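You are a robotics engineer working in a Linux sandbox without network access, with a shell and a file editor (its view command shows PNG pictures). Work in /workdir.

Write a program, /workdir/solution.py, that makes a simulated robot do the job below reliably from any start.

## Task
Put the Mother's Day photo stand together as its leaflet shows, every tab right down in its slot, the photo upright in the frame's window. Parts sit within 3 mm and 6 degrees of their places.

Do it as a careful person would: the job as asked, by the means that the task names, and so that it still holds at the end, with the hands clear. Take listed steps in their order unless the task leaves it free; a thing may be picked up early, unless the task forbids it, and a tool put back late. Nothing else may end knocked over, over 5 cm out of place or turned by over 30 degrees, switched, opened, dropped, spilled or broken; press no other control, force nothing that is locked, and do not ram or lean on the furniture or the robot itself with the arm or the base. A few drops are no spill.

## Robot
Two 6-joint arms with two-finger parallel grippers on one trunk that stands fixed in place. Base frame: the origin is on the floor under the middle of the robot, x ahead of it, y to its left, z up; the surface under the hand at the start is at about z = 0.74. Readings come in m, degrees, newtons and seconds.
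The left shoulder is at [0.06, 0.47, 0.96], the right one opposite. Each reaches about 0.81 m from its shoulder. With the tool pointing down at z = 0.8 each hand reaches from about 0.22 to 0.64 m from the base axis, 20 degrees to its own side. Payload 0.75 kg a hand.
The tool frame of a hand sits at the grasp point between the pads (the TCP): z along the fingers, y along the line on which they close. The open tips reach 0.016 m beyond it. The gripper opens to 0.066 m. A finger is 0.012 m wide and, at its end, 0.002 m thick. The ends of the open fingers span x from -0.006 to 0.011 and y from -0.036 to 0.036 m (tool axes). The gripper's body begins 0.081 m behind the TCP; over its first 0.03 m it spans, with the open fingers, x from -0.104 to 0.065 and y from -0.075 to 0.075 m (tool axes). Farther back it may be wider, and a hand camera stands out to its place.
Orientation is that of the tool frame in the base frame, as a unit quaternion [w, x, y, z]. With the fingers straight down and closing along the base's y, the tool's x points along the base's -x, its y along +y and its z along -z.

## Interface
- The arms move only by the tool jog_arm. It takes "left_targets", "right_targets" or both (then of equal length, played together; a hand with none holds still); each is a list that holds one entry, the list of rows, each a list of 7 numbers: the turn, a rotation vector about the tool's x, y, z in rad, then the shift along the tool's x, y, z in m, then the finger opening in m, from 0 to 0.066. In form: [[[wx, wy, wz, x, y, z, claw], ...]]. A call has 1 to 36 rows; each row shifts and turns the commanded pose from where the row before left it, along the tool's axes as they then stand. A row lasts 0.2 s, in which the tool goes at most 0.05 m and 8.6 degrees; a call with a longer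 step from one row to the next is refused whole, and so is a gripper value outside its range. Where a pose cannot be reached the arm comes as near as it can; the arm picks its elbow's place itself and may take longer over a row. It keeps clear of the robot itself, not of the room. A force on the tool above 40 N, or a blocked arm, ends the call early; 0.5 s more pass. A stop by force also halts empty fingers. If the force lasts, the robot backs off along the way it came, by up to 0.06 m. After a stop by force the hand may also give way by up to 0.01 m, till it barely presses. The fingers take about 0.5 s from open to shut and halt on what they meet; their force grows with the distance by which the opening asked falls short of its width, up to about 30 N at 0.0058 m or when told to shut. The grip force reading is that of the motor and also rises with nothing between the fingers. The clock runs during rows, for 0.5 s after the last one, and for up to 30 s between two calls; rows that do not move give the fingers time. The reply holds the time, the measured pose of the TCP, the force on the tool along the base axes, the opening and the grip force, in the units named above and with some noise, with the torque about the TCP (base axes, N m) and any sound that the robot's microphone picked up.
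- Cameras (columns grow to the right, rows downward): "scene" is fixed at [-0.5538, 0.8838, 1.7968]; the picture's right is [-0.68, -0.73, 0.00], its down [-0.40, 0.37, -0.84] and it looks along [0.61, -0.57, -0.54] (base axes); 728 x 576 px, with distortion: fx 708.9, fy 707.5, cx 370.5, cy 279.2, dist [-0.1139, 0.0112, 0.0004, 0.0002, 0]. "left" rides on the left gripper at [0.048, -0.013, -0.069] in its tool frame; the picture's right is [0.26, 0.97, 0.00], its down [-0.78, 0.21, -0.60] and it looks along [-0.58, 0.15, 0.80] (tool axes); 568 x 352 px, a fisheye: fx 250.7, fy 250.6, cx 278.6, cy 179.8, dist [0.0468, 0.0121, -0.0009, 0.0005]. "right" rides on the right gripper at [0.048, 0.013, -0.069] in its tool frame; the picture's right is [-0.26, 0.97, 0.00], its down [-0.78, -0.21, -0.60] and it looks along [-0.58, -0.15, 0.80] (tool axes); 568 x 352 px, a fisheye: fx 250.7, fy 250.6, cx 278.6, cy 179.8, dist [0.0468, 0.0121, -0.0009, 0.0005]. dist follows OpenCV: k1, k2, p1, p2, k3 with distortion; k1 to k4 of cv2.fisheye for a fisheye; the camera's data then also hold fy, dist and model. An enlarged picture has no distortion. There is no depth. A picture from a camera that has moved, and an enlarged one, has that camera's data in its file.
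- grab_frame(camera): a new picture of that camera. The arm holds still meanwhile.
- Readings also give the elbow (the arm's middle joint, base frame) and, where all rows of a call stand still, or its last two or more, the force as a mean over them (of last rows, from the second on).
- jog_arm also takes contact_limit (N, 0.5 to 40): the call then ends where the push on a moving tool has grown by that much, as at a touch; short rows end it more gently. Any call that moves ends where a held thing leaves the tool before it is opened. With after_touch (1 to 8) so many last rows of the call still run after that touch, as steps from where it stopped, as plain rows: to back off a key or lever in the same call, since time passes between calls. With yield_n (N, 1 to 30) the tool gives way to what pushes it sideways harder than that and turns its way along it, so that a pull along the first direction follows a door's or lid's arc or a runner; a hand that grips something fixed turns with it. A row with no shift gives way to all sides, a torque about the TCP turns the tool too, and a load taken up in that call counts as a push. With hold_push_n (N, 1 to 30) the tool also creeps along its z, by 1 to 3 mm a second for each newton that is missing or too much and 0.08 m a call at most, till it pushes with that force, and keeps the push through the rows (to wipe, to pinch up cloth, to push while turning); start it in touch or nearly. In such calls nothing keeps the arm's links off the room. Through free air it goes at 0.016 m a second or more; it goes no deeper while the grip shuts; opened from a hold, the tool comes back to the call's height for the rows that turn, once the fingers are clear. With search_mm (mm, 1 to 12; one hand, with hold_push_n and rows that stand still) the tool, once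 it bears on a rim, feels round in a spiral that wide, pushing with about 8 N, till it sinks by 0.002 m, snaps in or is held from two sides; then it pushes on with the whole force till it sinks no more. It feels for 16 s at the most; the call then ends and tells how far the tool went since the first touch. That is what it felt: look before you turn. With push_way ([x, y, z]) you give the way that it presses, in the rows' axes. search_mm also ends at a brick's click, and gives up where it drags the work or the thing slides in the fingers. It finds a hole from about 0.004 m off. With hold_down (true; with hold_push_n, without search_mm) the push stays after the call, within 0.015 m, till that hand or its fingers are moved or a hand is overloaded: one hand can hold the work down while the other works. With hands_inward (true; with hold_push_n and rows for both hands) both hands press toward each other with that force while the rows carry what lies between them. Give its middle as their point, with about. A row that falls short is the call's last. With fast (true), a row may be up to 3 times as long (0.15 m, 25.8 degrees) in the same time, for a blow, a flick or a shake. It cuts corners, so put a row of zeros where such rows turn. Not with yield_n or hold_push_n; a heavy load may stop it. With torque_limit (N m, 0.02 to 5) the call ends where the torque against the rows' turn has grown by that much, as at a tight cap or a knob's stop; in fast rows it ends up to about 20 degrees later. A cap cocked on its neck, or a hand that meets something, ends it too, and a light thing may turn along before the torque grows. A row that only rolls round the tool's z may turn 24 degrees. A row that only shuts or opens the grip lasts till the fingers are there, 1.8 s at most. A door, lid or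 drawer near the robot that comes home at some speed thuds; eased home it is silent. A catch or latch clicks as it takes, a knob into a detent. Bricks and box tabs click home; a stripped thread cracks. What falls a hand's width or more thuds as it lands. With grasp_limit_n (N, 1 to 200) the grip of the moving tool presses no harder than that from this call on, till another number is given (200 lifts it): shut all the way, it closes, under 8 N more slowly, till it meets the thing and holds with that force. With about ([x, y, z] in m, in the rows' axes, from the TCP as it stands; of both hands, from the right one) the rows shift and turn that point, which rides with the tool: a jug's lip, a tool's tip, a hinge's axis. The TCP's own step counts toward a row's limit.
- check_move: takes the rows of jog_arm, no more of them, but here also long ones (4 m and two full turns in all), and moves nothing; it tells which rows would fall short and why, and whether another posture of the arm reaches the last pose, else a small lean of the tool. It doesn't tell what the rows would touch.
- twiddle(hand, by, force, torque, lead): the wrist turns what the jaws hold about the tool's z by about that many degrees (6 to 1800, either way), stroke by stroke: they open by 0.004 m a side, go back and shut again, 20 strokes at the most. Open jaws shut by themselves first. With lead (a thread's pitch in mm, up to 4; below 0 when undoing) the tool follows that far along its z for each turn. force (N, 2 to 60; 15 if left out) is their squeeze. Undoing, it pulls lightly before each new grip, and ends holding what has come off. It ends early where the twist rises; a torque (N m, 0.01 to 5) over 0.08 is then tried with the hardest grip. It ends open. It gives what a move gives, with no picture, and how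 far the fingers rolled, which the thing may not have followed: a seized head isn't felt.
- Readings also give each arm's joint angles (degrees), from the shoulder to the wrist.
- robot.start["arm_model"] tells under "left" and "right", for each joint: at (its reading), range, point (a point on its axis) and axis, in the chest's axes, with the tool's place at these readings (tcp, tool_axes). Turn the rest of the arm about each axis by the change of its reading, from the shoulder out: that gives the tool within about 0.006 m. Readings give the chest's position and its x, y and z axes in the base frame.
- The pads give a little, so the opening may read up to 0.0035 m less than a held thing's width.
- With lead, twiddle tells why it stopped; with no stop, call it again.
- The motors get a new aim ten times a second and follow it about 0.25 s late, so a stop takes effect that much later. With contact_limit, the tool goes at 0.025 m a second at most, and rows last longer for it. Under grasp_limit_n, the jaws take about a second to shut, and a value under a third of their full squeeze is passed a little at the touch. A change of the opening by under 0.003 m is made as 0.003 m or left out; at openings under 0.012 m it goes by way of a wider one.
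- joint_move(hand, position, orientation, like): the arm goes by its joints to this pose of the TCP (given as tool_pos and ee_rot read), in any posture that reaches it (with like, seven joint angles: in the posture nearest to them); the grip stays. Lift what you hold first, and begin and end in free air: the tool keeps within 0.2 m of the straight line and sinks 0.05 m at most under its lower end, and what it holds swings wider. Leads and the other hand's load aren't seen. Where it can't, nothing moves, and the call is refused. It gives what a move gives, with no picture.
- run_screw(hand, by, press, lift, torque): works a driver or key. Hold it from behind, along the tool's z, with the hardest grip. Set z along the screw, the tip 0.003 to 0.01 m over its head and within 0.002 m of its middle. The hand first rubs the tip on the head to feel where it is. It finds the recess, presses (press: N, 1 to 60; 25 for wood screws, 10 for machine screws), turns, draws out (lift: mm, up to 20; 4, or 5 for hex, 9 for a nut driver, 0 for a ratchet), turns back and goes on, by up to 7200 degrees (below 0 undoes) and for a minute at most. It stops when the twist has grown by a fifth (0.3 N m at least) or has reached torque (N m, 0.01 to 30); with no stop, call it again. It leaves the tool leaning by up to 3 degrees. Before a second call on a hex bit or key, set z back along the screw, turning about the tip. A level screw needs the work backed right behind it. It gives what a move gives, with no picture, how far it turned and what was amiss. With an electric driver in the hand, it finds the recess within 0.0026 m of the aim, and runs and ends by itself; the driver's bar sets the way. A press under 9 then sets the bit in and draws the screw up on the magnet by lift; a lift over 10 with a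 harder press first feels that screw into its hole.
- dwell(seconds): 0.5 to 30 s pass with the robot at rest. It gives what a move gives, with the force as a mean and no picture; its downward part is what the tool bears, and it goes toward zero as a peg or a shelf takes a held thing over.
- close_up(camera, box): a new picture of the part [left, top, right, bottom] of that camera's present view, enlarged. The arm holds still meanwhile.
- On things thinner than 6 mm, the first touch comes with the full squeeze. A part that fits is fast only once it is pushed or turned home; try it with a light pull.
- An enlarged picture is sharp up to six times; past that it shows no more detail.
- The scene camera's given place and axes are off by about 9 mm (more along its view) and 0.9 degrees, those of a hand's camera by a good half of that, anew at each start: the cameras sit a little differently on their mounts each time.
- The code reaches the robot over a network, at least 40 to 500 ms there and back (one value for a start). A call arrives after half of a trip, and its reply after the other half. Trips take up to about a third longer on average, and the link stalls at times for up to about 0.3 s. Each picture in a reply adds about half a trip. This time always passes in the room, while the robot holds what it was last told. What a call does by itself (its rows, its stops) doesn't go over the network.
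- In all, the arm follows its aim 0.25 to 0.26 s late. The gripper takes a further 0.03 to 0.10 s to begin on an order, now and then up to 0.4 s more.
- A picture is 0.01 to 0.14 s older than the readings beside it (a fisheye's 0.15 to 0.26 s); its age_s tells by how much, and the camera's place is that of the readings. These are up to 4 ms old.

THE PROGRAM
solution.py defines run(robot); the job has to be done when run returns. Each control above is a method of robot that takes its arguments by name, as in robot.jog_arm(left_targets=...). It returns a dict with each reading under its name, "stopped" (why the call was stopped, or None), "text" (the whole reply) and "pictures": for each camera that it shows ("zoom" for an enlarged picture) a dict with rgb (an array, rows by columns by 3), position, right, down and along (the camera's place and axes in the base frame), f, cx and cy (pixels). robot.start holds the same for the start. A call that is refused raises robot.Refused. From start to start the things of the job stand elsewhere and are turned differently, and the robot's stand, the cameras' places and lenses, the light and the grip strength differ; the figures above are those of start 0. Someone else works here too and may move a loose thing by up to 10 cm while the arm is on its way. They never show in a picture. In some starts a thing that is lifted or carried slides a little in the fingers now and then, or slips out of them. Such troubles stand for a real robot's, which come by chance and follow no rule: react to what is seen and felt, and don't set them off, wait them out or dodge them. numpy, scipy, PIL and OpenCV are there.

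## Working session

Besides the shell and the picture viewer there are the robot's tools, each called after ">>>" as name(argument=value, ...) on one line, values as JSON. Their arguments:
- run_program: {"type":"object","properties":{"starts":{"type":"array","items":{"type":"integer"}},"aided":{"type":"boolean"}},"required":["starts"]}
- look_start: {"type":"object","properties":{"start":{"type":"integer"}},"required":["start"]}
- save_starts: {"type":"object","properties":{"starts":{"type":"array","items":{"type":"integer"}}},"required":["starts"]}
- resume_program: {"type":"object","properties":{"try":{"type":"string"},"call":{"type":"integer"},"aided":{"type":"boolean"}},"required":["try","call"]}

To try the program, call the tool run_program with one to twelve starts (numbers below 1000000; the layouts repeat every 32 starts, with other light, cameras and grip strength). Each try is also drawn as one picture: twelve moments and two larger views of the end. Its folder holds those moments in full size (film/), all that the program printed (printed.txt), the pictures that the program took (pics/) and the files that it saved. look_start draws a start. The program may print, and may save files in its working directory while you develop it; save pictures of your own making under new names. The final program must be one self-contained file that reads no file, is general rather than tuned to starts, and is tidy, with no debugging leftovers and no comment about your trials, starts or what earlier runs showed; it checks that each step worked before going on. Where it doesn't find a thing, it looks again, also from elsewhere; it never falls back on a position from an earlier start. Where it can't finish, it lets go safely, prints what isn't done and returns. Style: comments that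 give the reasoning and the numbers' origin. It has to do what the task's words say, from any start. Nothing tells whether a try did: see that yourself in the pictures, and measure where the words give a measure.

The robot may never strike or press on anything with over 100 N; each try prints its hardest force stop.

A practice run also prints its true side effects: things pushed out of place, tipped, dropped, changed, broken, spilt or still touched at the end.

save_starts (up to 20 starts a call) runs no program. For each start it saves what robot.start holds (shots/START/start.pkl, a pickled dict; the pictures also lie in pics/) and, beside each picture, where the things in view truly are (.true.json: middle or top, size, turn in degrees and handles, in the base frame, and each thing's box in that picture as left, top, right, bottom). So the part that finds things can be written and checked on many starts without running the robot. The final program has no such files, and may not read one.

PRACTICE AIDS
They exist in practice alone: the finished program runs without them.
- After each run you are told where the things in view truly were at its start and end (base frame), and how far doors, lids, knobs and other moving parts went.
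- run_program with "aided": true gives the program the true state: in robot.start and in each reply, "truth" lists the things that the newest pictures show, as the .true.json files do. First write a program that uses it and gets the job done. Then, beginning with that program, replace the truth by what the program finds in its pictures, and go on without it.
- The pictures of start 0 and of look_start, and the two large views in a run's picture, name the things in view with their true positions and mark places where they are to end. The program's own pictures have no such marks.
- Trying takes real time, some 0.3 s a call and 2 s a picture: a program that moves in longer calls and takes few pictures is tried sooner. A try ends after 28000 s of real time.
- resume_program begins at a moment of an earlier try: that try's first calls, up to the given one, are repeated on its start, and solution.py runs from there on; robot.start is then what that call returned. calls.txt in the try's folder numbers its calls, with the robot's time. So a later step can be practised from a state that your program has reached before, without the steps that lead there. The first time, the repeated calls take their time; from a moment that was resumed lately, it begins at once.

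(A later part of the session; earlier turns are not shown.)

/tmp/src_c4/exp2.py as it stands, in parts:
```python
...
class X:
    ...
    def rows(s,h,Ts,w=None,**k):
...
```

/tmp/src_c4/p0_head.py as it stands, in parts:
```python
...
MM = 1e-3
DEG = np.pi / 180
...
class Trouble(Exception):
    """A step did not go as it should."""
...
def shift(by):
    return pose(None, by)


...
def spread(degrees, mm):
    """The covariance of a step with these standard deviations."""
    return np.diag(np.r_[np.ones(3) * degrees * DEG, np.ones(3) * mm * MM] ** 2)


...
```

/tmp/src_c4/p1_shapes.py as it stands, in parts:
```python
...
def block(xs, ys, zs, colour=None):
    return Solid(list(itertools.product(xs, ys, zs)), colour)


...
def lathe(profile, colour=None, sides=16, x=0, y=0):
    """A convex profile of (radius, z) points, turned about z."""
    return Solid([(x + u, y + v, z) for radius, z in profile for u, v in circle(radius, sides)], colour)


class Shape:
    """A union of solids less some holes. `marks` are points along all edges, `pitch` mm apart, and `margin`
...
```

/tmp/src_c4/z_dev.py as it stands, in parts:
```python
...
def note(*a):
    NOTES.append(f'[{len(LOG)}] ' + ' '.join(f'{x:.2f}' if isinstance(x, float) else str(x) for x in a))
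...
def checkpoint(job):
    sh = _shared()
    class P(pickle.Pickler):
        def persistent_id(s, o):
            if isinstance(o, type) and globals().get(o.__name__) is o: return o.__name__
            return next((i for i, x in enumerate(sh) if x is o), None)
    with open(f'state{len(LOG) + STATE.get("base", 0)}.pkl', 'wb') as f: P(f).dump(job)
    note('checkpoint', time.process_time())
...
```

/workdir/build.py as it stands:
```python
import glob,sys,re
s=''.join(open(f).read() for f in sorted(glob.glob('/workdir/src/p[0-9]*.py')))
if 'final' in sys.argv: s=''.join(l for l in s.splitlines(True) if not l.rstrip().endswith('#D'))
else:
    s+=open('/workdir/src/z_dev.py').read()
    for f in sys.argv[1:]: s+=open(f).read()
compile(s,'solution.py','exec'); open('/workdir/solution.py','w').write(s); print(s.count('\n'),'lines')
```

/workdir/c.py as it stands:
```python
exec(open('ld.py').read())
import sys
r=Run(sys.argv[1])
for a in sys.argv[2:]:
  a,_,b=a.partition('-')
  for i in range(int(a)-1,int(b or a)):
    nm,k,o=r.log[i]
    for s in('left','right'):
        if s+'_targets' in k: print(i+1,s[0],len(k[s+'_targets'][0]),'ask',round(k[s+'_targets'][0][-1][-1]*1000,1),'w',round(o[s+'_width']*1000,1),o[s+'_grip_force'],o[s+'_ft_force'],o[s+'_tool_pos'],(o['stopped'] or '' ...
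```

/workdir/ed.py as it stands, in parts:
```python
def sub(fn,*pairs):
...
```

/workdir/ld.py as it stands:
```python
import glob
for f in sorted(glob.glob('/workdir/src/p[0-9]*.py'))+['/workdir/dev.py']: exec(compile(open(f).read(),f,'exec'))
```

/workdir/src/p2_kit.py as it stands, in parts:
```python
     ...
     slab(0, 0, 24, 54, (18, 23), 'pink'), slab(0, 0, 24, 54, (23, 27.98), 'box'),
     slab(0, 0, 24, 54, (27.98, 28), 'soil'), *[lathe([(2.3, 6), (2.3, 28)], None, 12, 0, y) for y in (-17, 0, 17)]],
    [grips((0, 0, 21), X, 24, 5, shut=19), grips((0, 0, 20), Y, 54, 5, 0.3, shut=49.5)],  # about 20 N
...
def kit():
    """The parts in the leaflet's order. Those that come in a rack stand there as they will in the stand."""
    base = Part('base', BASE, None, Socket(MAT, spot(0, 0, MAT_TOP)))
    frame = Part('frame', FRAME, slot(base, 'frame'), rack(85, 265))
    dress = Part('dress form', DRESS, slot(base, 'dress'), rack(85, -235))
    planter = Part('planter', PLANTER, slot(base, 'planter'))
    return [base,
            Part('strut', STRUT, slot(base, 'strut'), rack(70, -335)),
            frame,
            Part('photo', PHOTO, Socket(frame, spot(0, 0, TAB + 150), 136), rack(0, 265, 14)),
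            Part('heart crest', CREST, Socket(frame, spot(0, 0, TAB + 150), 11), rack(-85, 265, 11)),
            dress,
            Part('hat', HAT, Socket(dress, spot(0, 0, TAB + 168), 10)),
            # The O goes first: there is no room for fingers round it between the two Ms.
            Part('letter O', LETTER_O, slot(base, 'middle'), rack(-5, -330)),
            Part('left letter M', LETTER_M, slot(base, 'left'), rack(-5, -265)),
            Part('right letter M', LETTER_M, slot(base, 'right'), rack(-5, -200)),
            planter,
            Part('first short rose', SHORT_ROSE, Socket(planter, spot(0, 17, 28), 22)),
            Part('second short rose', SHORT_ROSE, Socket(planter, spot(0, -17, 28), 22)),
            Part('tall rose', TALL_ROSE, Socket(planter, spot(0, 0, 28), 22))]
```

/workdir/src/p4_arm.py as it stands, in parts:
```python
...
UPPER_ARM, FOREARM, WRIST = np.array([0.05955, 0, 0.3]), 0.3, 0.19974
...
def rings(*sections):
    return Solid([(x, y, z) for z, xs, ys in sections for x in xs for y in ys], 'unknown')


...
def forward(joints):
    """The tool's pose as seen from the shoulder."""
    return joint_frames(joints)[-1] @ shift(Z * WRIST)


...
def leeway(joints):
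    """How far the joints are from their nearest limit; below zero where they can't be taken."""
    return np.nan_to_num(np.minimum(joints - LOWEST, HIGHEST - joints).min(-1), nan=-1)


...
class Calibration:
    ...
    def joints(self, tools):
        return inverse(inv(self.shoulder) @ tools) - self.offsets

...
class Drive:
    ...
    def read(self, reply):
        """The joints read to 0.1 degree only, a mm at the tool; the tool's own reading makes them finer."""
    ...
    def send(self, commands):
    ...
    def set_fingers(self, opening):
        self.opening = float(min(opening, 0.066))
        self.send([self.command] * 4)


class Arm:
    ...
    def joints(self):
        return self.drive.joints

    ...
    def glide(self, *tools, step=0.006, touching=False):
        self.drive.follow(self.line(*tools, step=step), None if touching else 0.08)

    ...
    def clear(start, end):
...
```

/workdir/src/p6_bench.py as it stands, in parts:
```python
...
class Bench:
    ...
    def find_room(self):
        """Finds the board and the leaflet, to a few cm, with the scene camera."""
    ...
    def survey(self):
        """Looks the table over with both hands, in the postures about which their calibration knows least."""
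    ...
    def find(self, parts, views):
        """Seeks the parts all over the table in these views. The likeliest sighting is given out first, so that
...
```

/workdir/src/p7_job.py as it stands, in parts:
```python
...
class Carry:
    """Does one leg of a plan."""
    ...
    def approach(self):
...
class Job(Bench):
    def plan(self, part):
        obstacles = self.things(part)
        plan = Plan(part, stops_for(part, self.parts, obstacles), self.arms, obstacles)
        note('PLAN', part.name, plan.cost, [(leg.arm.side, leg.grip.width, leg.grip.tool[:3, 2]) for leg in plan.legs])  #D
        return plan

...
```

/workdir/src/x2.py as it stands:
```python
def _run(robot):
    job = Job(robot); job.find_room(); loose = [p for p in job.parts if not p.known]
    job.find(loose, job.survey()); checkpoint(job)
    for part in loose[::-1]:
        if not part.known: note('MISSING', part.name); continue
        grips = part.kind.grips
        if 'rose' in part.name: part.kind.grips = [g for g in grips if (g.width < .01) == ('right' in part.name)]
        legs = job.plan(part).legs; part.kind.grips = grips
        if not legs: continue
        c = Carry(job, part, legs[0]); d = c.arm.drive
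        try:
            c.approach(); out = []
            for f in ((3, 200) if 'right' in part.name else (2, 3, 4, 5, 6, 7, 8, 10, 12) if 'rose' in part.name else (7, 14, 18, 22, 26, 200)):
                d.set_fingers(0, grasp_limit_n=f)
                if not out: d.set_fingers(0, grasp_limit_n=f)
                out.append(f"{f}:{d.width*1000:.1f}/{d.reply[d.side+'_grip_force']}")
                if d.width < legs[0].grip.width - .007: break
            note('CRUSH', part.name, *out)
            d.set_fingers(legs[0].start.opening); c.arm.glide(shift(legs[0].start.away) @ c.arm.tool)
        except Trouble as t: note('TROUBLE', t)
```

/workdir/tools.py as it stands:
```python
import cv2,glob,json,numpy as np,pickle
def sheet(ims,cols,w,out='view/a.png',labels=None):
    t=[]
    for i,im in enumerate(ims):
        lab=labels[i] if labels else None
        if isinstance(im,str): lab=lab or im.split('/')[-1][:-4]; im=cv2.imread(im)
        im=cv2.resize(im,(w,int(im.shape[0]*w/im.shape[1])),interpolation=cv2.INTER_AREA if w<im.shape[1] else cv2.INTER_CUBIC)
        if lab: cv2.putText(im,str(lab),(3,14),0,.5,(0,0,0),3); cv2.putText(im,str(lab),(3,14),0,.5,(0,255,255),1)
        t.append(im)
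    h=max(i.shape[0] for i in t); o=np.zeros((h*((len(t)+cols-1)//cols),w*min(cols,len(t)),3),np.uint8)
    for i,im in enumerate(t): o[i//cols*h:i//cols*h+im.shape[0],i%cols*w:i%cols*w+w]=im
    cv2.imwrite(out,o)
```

```bash
cd /workdir && cat ed.py && cat > /tmp/e.py <<'E'
from ed import sub
sub('p4', '''# Some degrees inside the joints' ranges, and off the straight elbow and wrist, where the posture could flip.
LOWEST, HIGHEST = np.array([[-110, -70, 28, -170, 10, -171], [110, 68, 165, 170, 121, 171]]) * DEG''',
'''# Some degrees inside the joints' ranges, and off the straight elbow and wrist, where the posture could flip.
LOWEST, HIGHEST = np.array([[-110, -70, 28, -170, 10, -171], [110, 68, 146, 170, 121, 171]]) * DEG''',
('''    """How far the joints are from their nearest limit; below zero where they can't be taken."""
    return np.nan_to_num(np.minimum(joints - LOWEST, HIGHEST - joints).min(-1), nan=-1)''',
'''    """How far the joints are from their nearest limit; below zero where they can't be taken. The wrist has to stay
    0.18 m off the waist's axis, too, or the arm folds up against the trunk."""
    shoulder, elbow = joints[..., 1], joints[..., 2]
    out = UPPER_ARM[0] * np.cos(shoulder) + UPPER_ARM[2] * np.sin(shoulder) + FOREARM * np.sin(shoulder + elbow)
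    room = np.minimum(joints - LOWEST, HIGHEST - joints).min(-1)
    return np.nan_to_num(np.minimum(room, (out - 0.18) / FOREARM), nan=-1)'''),
('''UPPER_LINK = Shape(rings((0, (-35, 35), (-40, 40)), (320, (-25, 80), (-40, 40))), pitch=20, margin=8)
DECK = Shape(block((-250, 177), (-610, 610), (700, 835), 'unknown'), pitch=500, margin=15)''',
'''UPPER_LINK = Shape(rings((160, (-30, 58), (-40, 40)), (320, (-25, 80), (-40, 40))), pitch=20, margin=8)  # outer half
DECK = Shape(block((-250, 177), (-610, 610), (700, 835), 'unknown'),
             *[lathe([(75, 835), (75, 990)], 'unknown', 8, 60, y) for y in (-470, 470)], pitch=500, margin=15)'''),
('''        if clear(way[-1], joints):''','''        if leeway(joints) >= 0 and clear(way[-1], joints):'''),
('''    def send(self, commands):''','''    def send(self, commands, **options):'''),
('''            self.read(self.robot.jog_arm(**{self.side + '_targets': [rows[first:first + 36]]}))
            if self.reply['stopped']:  # the robot then takes the measured pose as the commanded one
                self.command = forward(self.joints)
                self.cover[:6, :6] += spread(0.5, 5)
                raise Trouble(f"the {self.side} arm stopped: {self.reply['stopped']}")''',
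'''            self.read(self.robot.jog_arm(**{self.side + '_targets': [rows[first:first + 36]]}, **options))
            if self.reply['stopped'] or 'out of reach' in self.reply['text']:
                # The robot then takes the pose that it has got to as the commanded one.
                self.command = forward(self.joints)
                self.cover[:6, :6] += spread(1.5, 10)
                raise Trouble(f"the {self.side} arm stopped: {self.reply['stopped'] or 'out of reach'}")'''),
('''    def set_fingers(self, opening):
        self.opening = float(min(opening, 0.066))
        self.send([self.command] * 4)''','''    def set_fingers(self, opening, rows=4, **options):
        self.opening = float(min(opening, 0.066))
        self.send([self.command] * rows, **options)'''))
E
python3 /tmp/e.py 2>&1 || (cp /tmp/e.py e_.py && python3 e_.py); python3 - <<'E'
import json,glob
for f in sorted(glob.glob('/workdir/shots/0/pics/*.true.json'))[:1]:
    for t in json.load(open(f)):
        if 'rose' in t['name'] or 'planter' in t['name']: print(t)
E
```

```text
def sub(fn,*pairs):
    fn=fn if '.' in fn else __import__('glob').glob(f'/workdir/src/{fn}*.py')[0]; s=open(fn).read()
    for a,b in zip(pairs[::2],pairs[1::2]):
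        if isinstance(a,tuple):
            i=s.index(a[0]); j=s.index(a[1],i+1) if a[1] else len(s); s=s[:i]+b+s[j:]
        else:
            assert a in s,(fn,a); s=s.replace(a,b)
    open(fn,'w').write(s)
Traceback (most recent call last):
  File "/tmp/e.py", line 2, in <module>
    sub('p4', '''# Some degrees inside the joints' ranges, and off the straight elbow and wrist, where the posture could flip.
    ~~~^^^^^^^^^^^^^^^^^^^^^^^^^^^^^^^^^^^^^^^^^^^^^^^^^^^^^^^^^^^^^^^^^^^^^^^^^^^^^^^^^^^^^^^^^^^^^^^^^^^^^^^^^^^^^^^^^^^^^^^
  File "/workdir/ed.py", line 5, in sub
    i=s.index(a[0]); j=s.index(a[1],i+1) if a[1] else len(s); s=s[:i]+b+s[j:]
                       ~~~~~~~^^^^^^^^^^
ValueError: substring not foundTraceback (most recent call last):
  File "/workdir/e_.py", line 2, in <module>
    sub('p4', '''# Some degrees inside the joints' ranges, and off the straight elbow and wrist, where the posture could flip.
    ~~~^^^^^^^^^^^^^^^^^^^^^^^^^^^^^^^^^^^^^^^^^^^^^^^^^^^^^^^^^^^^^^^^^^^^^^^^^^^^^^^^^^^^^^^^^^^^^^^^^^^^^^^^^^^^^^^^^^^^^^^
    LOWEST, HIGHEST = np.array([[-110, -70, 28, -170, 10, -171], [110, 68, 165, 170, 121, 171]]) * DEG''',
    ^^^^^^^^^^^^^^^^^^^^^^^^^^^^^^^^^^^^^^^^^^^^^^^^^^^^^^^^^^^^^^^^^^^^^^^^^^^^^^^^^^^^^^^^^^^^^^^^^^^^^^
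    ...<31 lines>...
            self.opening = float(min(opening, 0.066))
            ^^^^^^^^^^^^^^^^^^^^^^^^^^^^^^^^^^^^^^^^^
            self.send([self.command] * rows, **options)'''))
            ^^^^^^^^^^^^^^^^^^^^^^^^^^^^^^^^^^^^^^^^^^^^^^^^
  File "/workdir/ed.py", line 5, in sub
    i=s.index(a[0]); j=s.index(a[1],i+1) if a[1] else len(s); s=s[:i]+b+s[j:]
                       ~~~~~~~^^^^^^^^^^
ValueError: substring not found
Traceback (most recent call last):
  File "<stdin>", line 4, in <module>
TypeError: string indices must be integers, not 'str'
```

```bash
cd /workdir && rm e_.py && sed -i 's/^from ed import sub$/from ed import sub as _s\ndef sub(f,a,b,*r): _s(f,a,b,*[x for p in r for x in p])/' /tmp/e.py && python3 /tmp/e.py && python3 - <<'E'
import json,glob
for f in sorted(glob.glob('/workdir/shots/0/pics/*scene.true.json'))[:1]:
    d=json.load(open(f))
    for t in (d['things'] if 'things' in d else list(d.values())[0]):
        if 'rose' in t['name'] or 'planter' in t['name']: print(t)
E
cat v.py; grep -n "^def \|^class " dev.py tools.py
```

```text
{'name': 'matchbox planter', 'centre': [0.342, -0.16, 0.763], 'size': [0.054, 0.024, 0.028], 'yaw': 150.0, 'tilt': 0, 'foot_top_z': [0.749, 0.777], 'box': [432, 321, 449, 345]}
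{'name': 'short paper rose', 'centre': [0.538, -0.162, 0.758], 'size': [0.021, 0.021, 0.052], 'yaw': 113.0, 'tilt': 86, 'foot_top_z': [0.743, 0.772], 'box': [377, 293, 395, 304]}
{'name': 'short paper rose', 'centre': [0.363, -0.051, 0.758], 'size': [0.021, 0.021, 0.052], 'yaw': 59.0, 'tilt': 86, 'foot_top_z': [0.743, 0.772], 'box': [396, 339, 405, 357]}
{'name': 'tall paper rose', 'centre': [0.376, -0.331, 0.755], 'size': [0.021, 0.021, 0.074], 'yaw': -25.0, 'tilt': 83, 'foot_top_z': [0.738, 0.773], 'box': [463, 295, 490, 307]}
exec(open('ld.py').read())
import sys
r=Run(sys.argv[1]); ims=[]
for a in sys.argv[2:]:
    ims+=[r.pic(int(a[1:])).rgb[...,::-1].astype(np.uint8)] if a[0]=='p' else r.show(int(a.rstrip('z')),a[-1]=='z')
c=int(os.environ.get('C',min(len(ims),3))); sheet(ims,c,int(os.environ.get('W',1700))//c)
dev.py:4:def loadpic(fn):
dev.py:6:def campose(j): return pose(Rotation.from_matrix(np.c_[j['right'],j['down'],j['along']]).as_matrix(),j['position'])
dev.py:7:def picgroups(run):
dev.py:14:def draw(view,pic,bodies,others=(),fit=None,s=2):
dev.py:24:def ortho(view,o,u,v,ur,vr,ppm,grid=10,gain=1):
dev.py:38:def truth(s):
dev.py:44:def origin(s): return np.array(truth(s)['pocket frame'][0]['centre'])*[1,1,0]-[.085,.265,0]
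dev.py:45:def startof(s): return pickle.load(open(f'/workdir/shots/{s}/start.pkl','rb'))
dev.py:46:class Fake:
dev.py:48:def truepose(t,kind,O):
dev.py:54:def why(pl,place,n=12):
dev.py:65:def truekit(s):
dev.py:70:def paint_tones(v,pic,bodies,step=2):
dev.py:78:class Run:
dev.py:96:def loadstate(fn,robot=None):
dev.py:101:def worst(bodies,obst): return sorted((round(clearance([b],[o],.05)*1000,1),b.name,o.name) for b in bodies for o in obst)[:3]
dev.py:102:def partortho(r,k,vi,o,u,v,ur,vr,ppm,grid=5,gain=1.5):
dev.py:104:def survey_views(r):
tools.py:2:def sheet(ims,cols,w,out='view/a.png',labels=None):
```

```bash
cd /workdir && grep -E "shut|TROUBLE|BACK|PLAN|IN |DONE" runs/020_start9/notes.txt | head -30;  grep -E "shut [0-9]\.|shut 1[2-9]" runs/020_*/notes.txt; tail -5 runs/020_start9/printed.txt; ls runs/020_start9
```

```text
[53] PLAN strut inf []
[60] shut 10.90 11.80 32.10
[70] PLAN strut 2.70 [('right', 0.0067, array([ 0.87,  0.  , -0.5 ]))]
[80] PLAN planter 0.29 [('right', 0.024, array([ 0.  ,  0.26, -0.97]))]
[87] shut 23.00 24.00 19.50
[132] IN planter 6
[149] DONE planter None
[159] PLAN first short rose 1.17 [('right', 0.019, array([ 0.92,  0.  , -0.38]))]
[167] BACK OUT the right arm stopped: stopped in row 4 (right hand): the held thing left the tool; the commanded pose is now the measured one
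[170] TROUBLE the right arm stopped: stopped in row 4 (right hand): the held thing left the tool; the commanded pose is now the measured one
[179] PLAN first short rose 1.06 [('right', 0.019, array([-0.87,  0.  , -0.5 ]))]
[183] TROUBLE the first short rose is not where it was
[193] PLAN first short rose 1.53 [('right', 0.019, array([ 0.92,  0.  , -0.38]))]
[200] shut 14.80 19.00 2.00
[218] IN first short rose 1
[223] DONE first short rose None
[234] PLAN second short rose 5.71 [('right', 0.019, array([0.92, 0.  , 0.38])), ('right', 0.019, array([ 0.97,  0.  , -0.26]))]
[242] shut 14.60 19.00 3.10
[260] PLAN second short rose 1.52 [('right', 0.019, array([ 0.97,  0.  , -0.26]))]
[267] shut 14.60 19.00 2.90
[285] IN second short rose 1
[348] TROUBLE the second short rose is nowhere to be seen
[402] TROUBLE the second short rose is nowhere to be seen
[452] TROUBLE the second short rose is nowhere to be seen
[504] TROUBLE the second short rose is nowhere to be seen
[559] TROUBLE the second short rose is nowhere to be seen
[610] TROUBLE the second short rose is nowhere to be seen
[662] TROUBLE the second short rose is nowhere to be seen
[709] TROUBLE the second short rose is nowhere to be seen
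[756] TROUBLE the second short rose is nowhere to be seen
runs/020_start2/notes.txt:[131] shut 2.40 4.00 3.50
runs/020_start2/notes.txt:[247] shut 12.40 19.00 2.00
runs/020_start3/notes.txt:[193] shut 13.90 19.00 0.90
runs/020_start9/notes.txt:[200] shut 14.80 19.00 2.00
runs/020_start9/notes.txt:[242] shut 14.60 19.00 3.10
runs/020_start9/notes.txt:[267] shut 14.60 19.00 2.90
806 calls 2460 s, cpu 133
calls.txt
film
film.png
log.pkl
notes.txt
pics
printed.txt
solution.py
start.pkl
state149.pkl
state223.pkl
state53.pkl
state806.pkl
```

```bash
cd /workdir && for a in "20.9 166-169" "20.2 111-114" "20.2 131-132" "20.2 153-156" "20.16 129-132" "20.3 173-176" "20.23 143-146" "20.7 104-107"; do echo $a; python3 c.py $a | cut -c1-130; done
```

```text
20.9 166-169
166 r 5 ask 25.0 w 25.2 0.1 [-0.8, -1.9, 0.9] [0.4298, -0.1504, 0.7695] 
167 r 4 ask 14.0 w 14.0 4.0 [-2.2, -2.2, -0.7] [0.4301, -0.1507, 0.7694] stopped in row 4 (right hand): the held thing left the to
168 r 2 ask 14.0 w 14.0 3.9 [2.1, 1.4, -2.4] [0.4303, -0.1506, 0.7695] 
169 r 4 ask 25.0 w 24.9 0.1 [0.8, 0.1, -2.6] [0.4303, -0.1504, 0.7695] 
20.2 111-114
111 r 4 ask 13.0 w 13.2 0.2 [-2.3, -2.6, 2.8] [0.2771, -0.0328, 0.7624] 
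112 r 4 ask 1.8 w 1.6 25.5 [1.7, 2.3, 3.0] [0.2776, -0.0313, 0.7626] stopped in row 3 (right hand): the held thing left the tool; 
113 r 2 ask 1.8 w 1.6 24.9 [0.8, 0.5, -2.8] [0.2771, -0.0321, 0.763] 
114 r 4 ask 13.0 w 13.6 0.2 [0.6, -0.4, -2.4] [0.2773, -0.0322, 0.7631] 
20.2 131-132
131 r 4 ask 1.8 w 2.4 3.5 [-0.5, -2.0, 2.5] [0.2778, -0.0347, 0.7638] 
132 r 11 ask 1.8 w 2.2 3.3 [0.8, -0.1, -2.4] [0.2777, -0.0333, 0.8039] 
20.2 153-156
153 r 4 ask 28.0 w 28.4 0.0 [-3.2, -3.0, 1.9] [0.3371, -0.084, 0.7924] 
154 r 5 ask 28.0 w 28.4 0.0 [-2.0, -3.7, 2.0] [0.3397, -0.0846, 0.7718] 
155 r 4 ask 14.0 w 14.0 0.5 [1.3, 2.7, -0.2] [0.3406, -0.0834, 0.7716] stopped in row 3 (right hand): the held thing left the tool
156 r 2 ask 14.0 w 14.0 0.5 [-0.3, 0.7, -2.1] [0.3408, -0.0836, 0.772] 
20.16 129-132
129 r 5 ask 23.0 w 23.3 0.1 [-4.8, 0.4, 2.9] [0.4963, -0.3448, 0.7648] 
130 r 4 ask 14.0 w 14.4 0.6 [-2.1, 0.9, 2.1] [0.4966, -0.3447, 0.7647] stopped in row 4 (right hand): the held thing left the tool
131 r 2 ask 14.0 w 14.1 0.0 [0.8, -0.4, -2.8] [0.4966, -0.3446, 0.7647] 
132 r 4 ask 23.0 w 22.9 0.1 [1.9, 0.5, -3.1] [0.4966, -0.3446, 0.7648] 
20.3 173-176
173 r 5 ask 25.0 w 25.3 0.0 [1.0, 0.0, 1.2] [0.3742, -0.2685, 0.7709] 
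174 r 4 ask 14.0 w 13.7 0.0 [1.0, 0.4, -0.7] [0.3736, -0.2693, 0.7696] stopped in row 2 (right hand): the held thing left the tool
175 r 2 ask 14.0 w 13.9 0.2 [0.3, -0.7, -1.8] [0.3734, -0.2694, 0.7694] 
176 r 4 ask 25.0 w 24.9 0.2 [1.2, 1.8, -2.1] [0.3748, -0.2686, 0.7696] 
20.23 143-146
143 r 5 ask 25.0 w 24.8 0.1 [-3.2, -0.5, 5.7] [0.4712, -0.3456, 0.7736] 
144 r 4 ask 14.0 w 13.7 0.0 [0.2, -0.5, -0.3] [0.4713, -0.3476, 0.7716] stopped in row 3 (right hand): the held thing left the too
145 r 2 ask 14.0 w 13.7 0.1 [0.0, -0.2, -1.7] [0.4711, -0.3478, 0.7715] 
146 r 4 ask 25.0 w 24.1 0.2 [0.3, -0.6, -0.1] [0.4722, -0.3481, 0.773] 
20.7 104-107
104 r 5 ask 23.0 w 23.2 0.1 [1.4, 0.9, 1.7] [0.3338, -0.2718, 0.7684] 
105 r 4 ask 14.0 w 14.2 0.1 [1.1, 0.8, 1.4] [0.3336, -0.2721, 0.7679] stopped in row 3 (right hand): the held thing left the tool;
106 r 2 ask 14.0 w 14.5 0.0 [0.2, -0.1, 0.5] [0.3338, -0.2727, 0.7679] 
107 r 4 ask 23.0 w 23.5 0.0 [0.0, -0.4, -2.3] [0.3336, -0.2723, 0.7679] 
```

```bash
cd /workdir && cat > src/x4.py <<'E'

def _run(robot):
    seed = int(abs(robot.start['left_tool_pos'][0] * 1e4) + abs(robot.start['right_tool_pos'][1] * 1e4) + np.asarray(robot.start['pictures']['left']['rgb'], int).sum())
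    job = Job(robot); job.find_room(); loose = [p for p in job.parts if not p.known]
    job.find(loose, job.survey()); checkpoint(job)
    r = robot.check_move(right_targets=[[[0, 0, 0, 0, 0, .01, .066]] * 3]); note('CHECK', list(r), r['text'])
    r = robot.check_move(right_targets=[[[0, 0, 0, 0, 0, .2, .066]] * 5]); note('CHECK', list(r), r['text'])
    for part in loose[:1:-1]:
        if not part.known: note('MISSING', part.name); continue
        mode = 'ABCD'[(seed + (1 + seed // 4 % 3) * ('tall' in part.name)) % 4]; margin = 'tall' in part.name and mode != 'D'
        grips = part.kind.grips
        part.kind.grips = [g for g in grips if (g.width < .01) == (mode == 'D')]
        legs = job.plan(part).legs; part.kind.grips = grips
        if not legs: continue
        c = Carry(job, part, legs[0]); d = c.arm.drive; start = legs[0].start; grip = legs[0].grip
        def fing(w, rows=4, **k):
            try: d.set_fingers(w * MM, rows, **k); s = ''
            except Trouble: s = '!'
            return f"{w}:{d.width*1000:.1f}/{d.squeeze}{s}"
        try:
            part.doubted = True; c.approach()
            for share in (0.6, 0): c.arm.glide(shift(start.away * share) @ part.pose @ start.turn @ grip.tool)
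            for ask in (16, 15, 15, 15) + (14, 14, 13, 13, 12, 11, 15) * margin:
                if mode == 'A': out = [fing(w, 2) for w in (ask + 9, ask + 6, ask + 3, ask) if w < start.opening / MM - 2.9]
                if mode == 'B': out = [fing(ask, 8, grasp_limit_n=6)]
                if mode == 'C': out = [fing(w, 4, grasp_limit_n=4) for w in (ask + 6, ask + 3, ask) if w < start.opening / MM - 2.9]
                if mode == 'D': out = [fing(0, 8, grasp_limit_n=5)]
                note('CRUSH', mode, part.name, *out)
                fing(start.opening / MM, 2, grasp_limit_n=200)
            print(part.name[:4], mode, end='; ')
            c.arm.glide(shift(start.away) @ c.arm.tool)
        except Trouble as t: note('TROUBLE', t)
E
sed -i 's/spot(0, 17, 28), 22)/spot(0, 17, 28), 20)/; s/spot(0, -17, 28), 22)/spot(0, -17, 28), 20)/; s/spot(0, 0, 28), 22)/spot(0, 0, 28), 20)/; s/lathe(\[(2.3, 6), (2.3, 28)\]/lathe([(2.3, 8), (2.3, 28)]/' src/p2_kit.py
sed -i "s/        legs = job.plan(part).legs; part.kind.grips = grips/        part.home = Socket(MAT, part.pose); legs = job.plan(part).legs; part.kind.grips = grips/" src/x4.py
python3 build.py src/x4.py
```

```text
1966 lines
```

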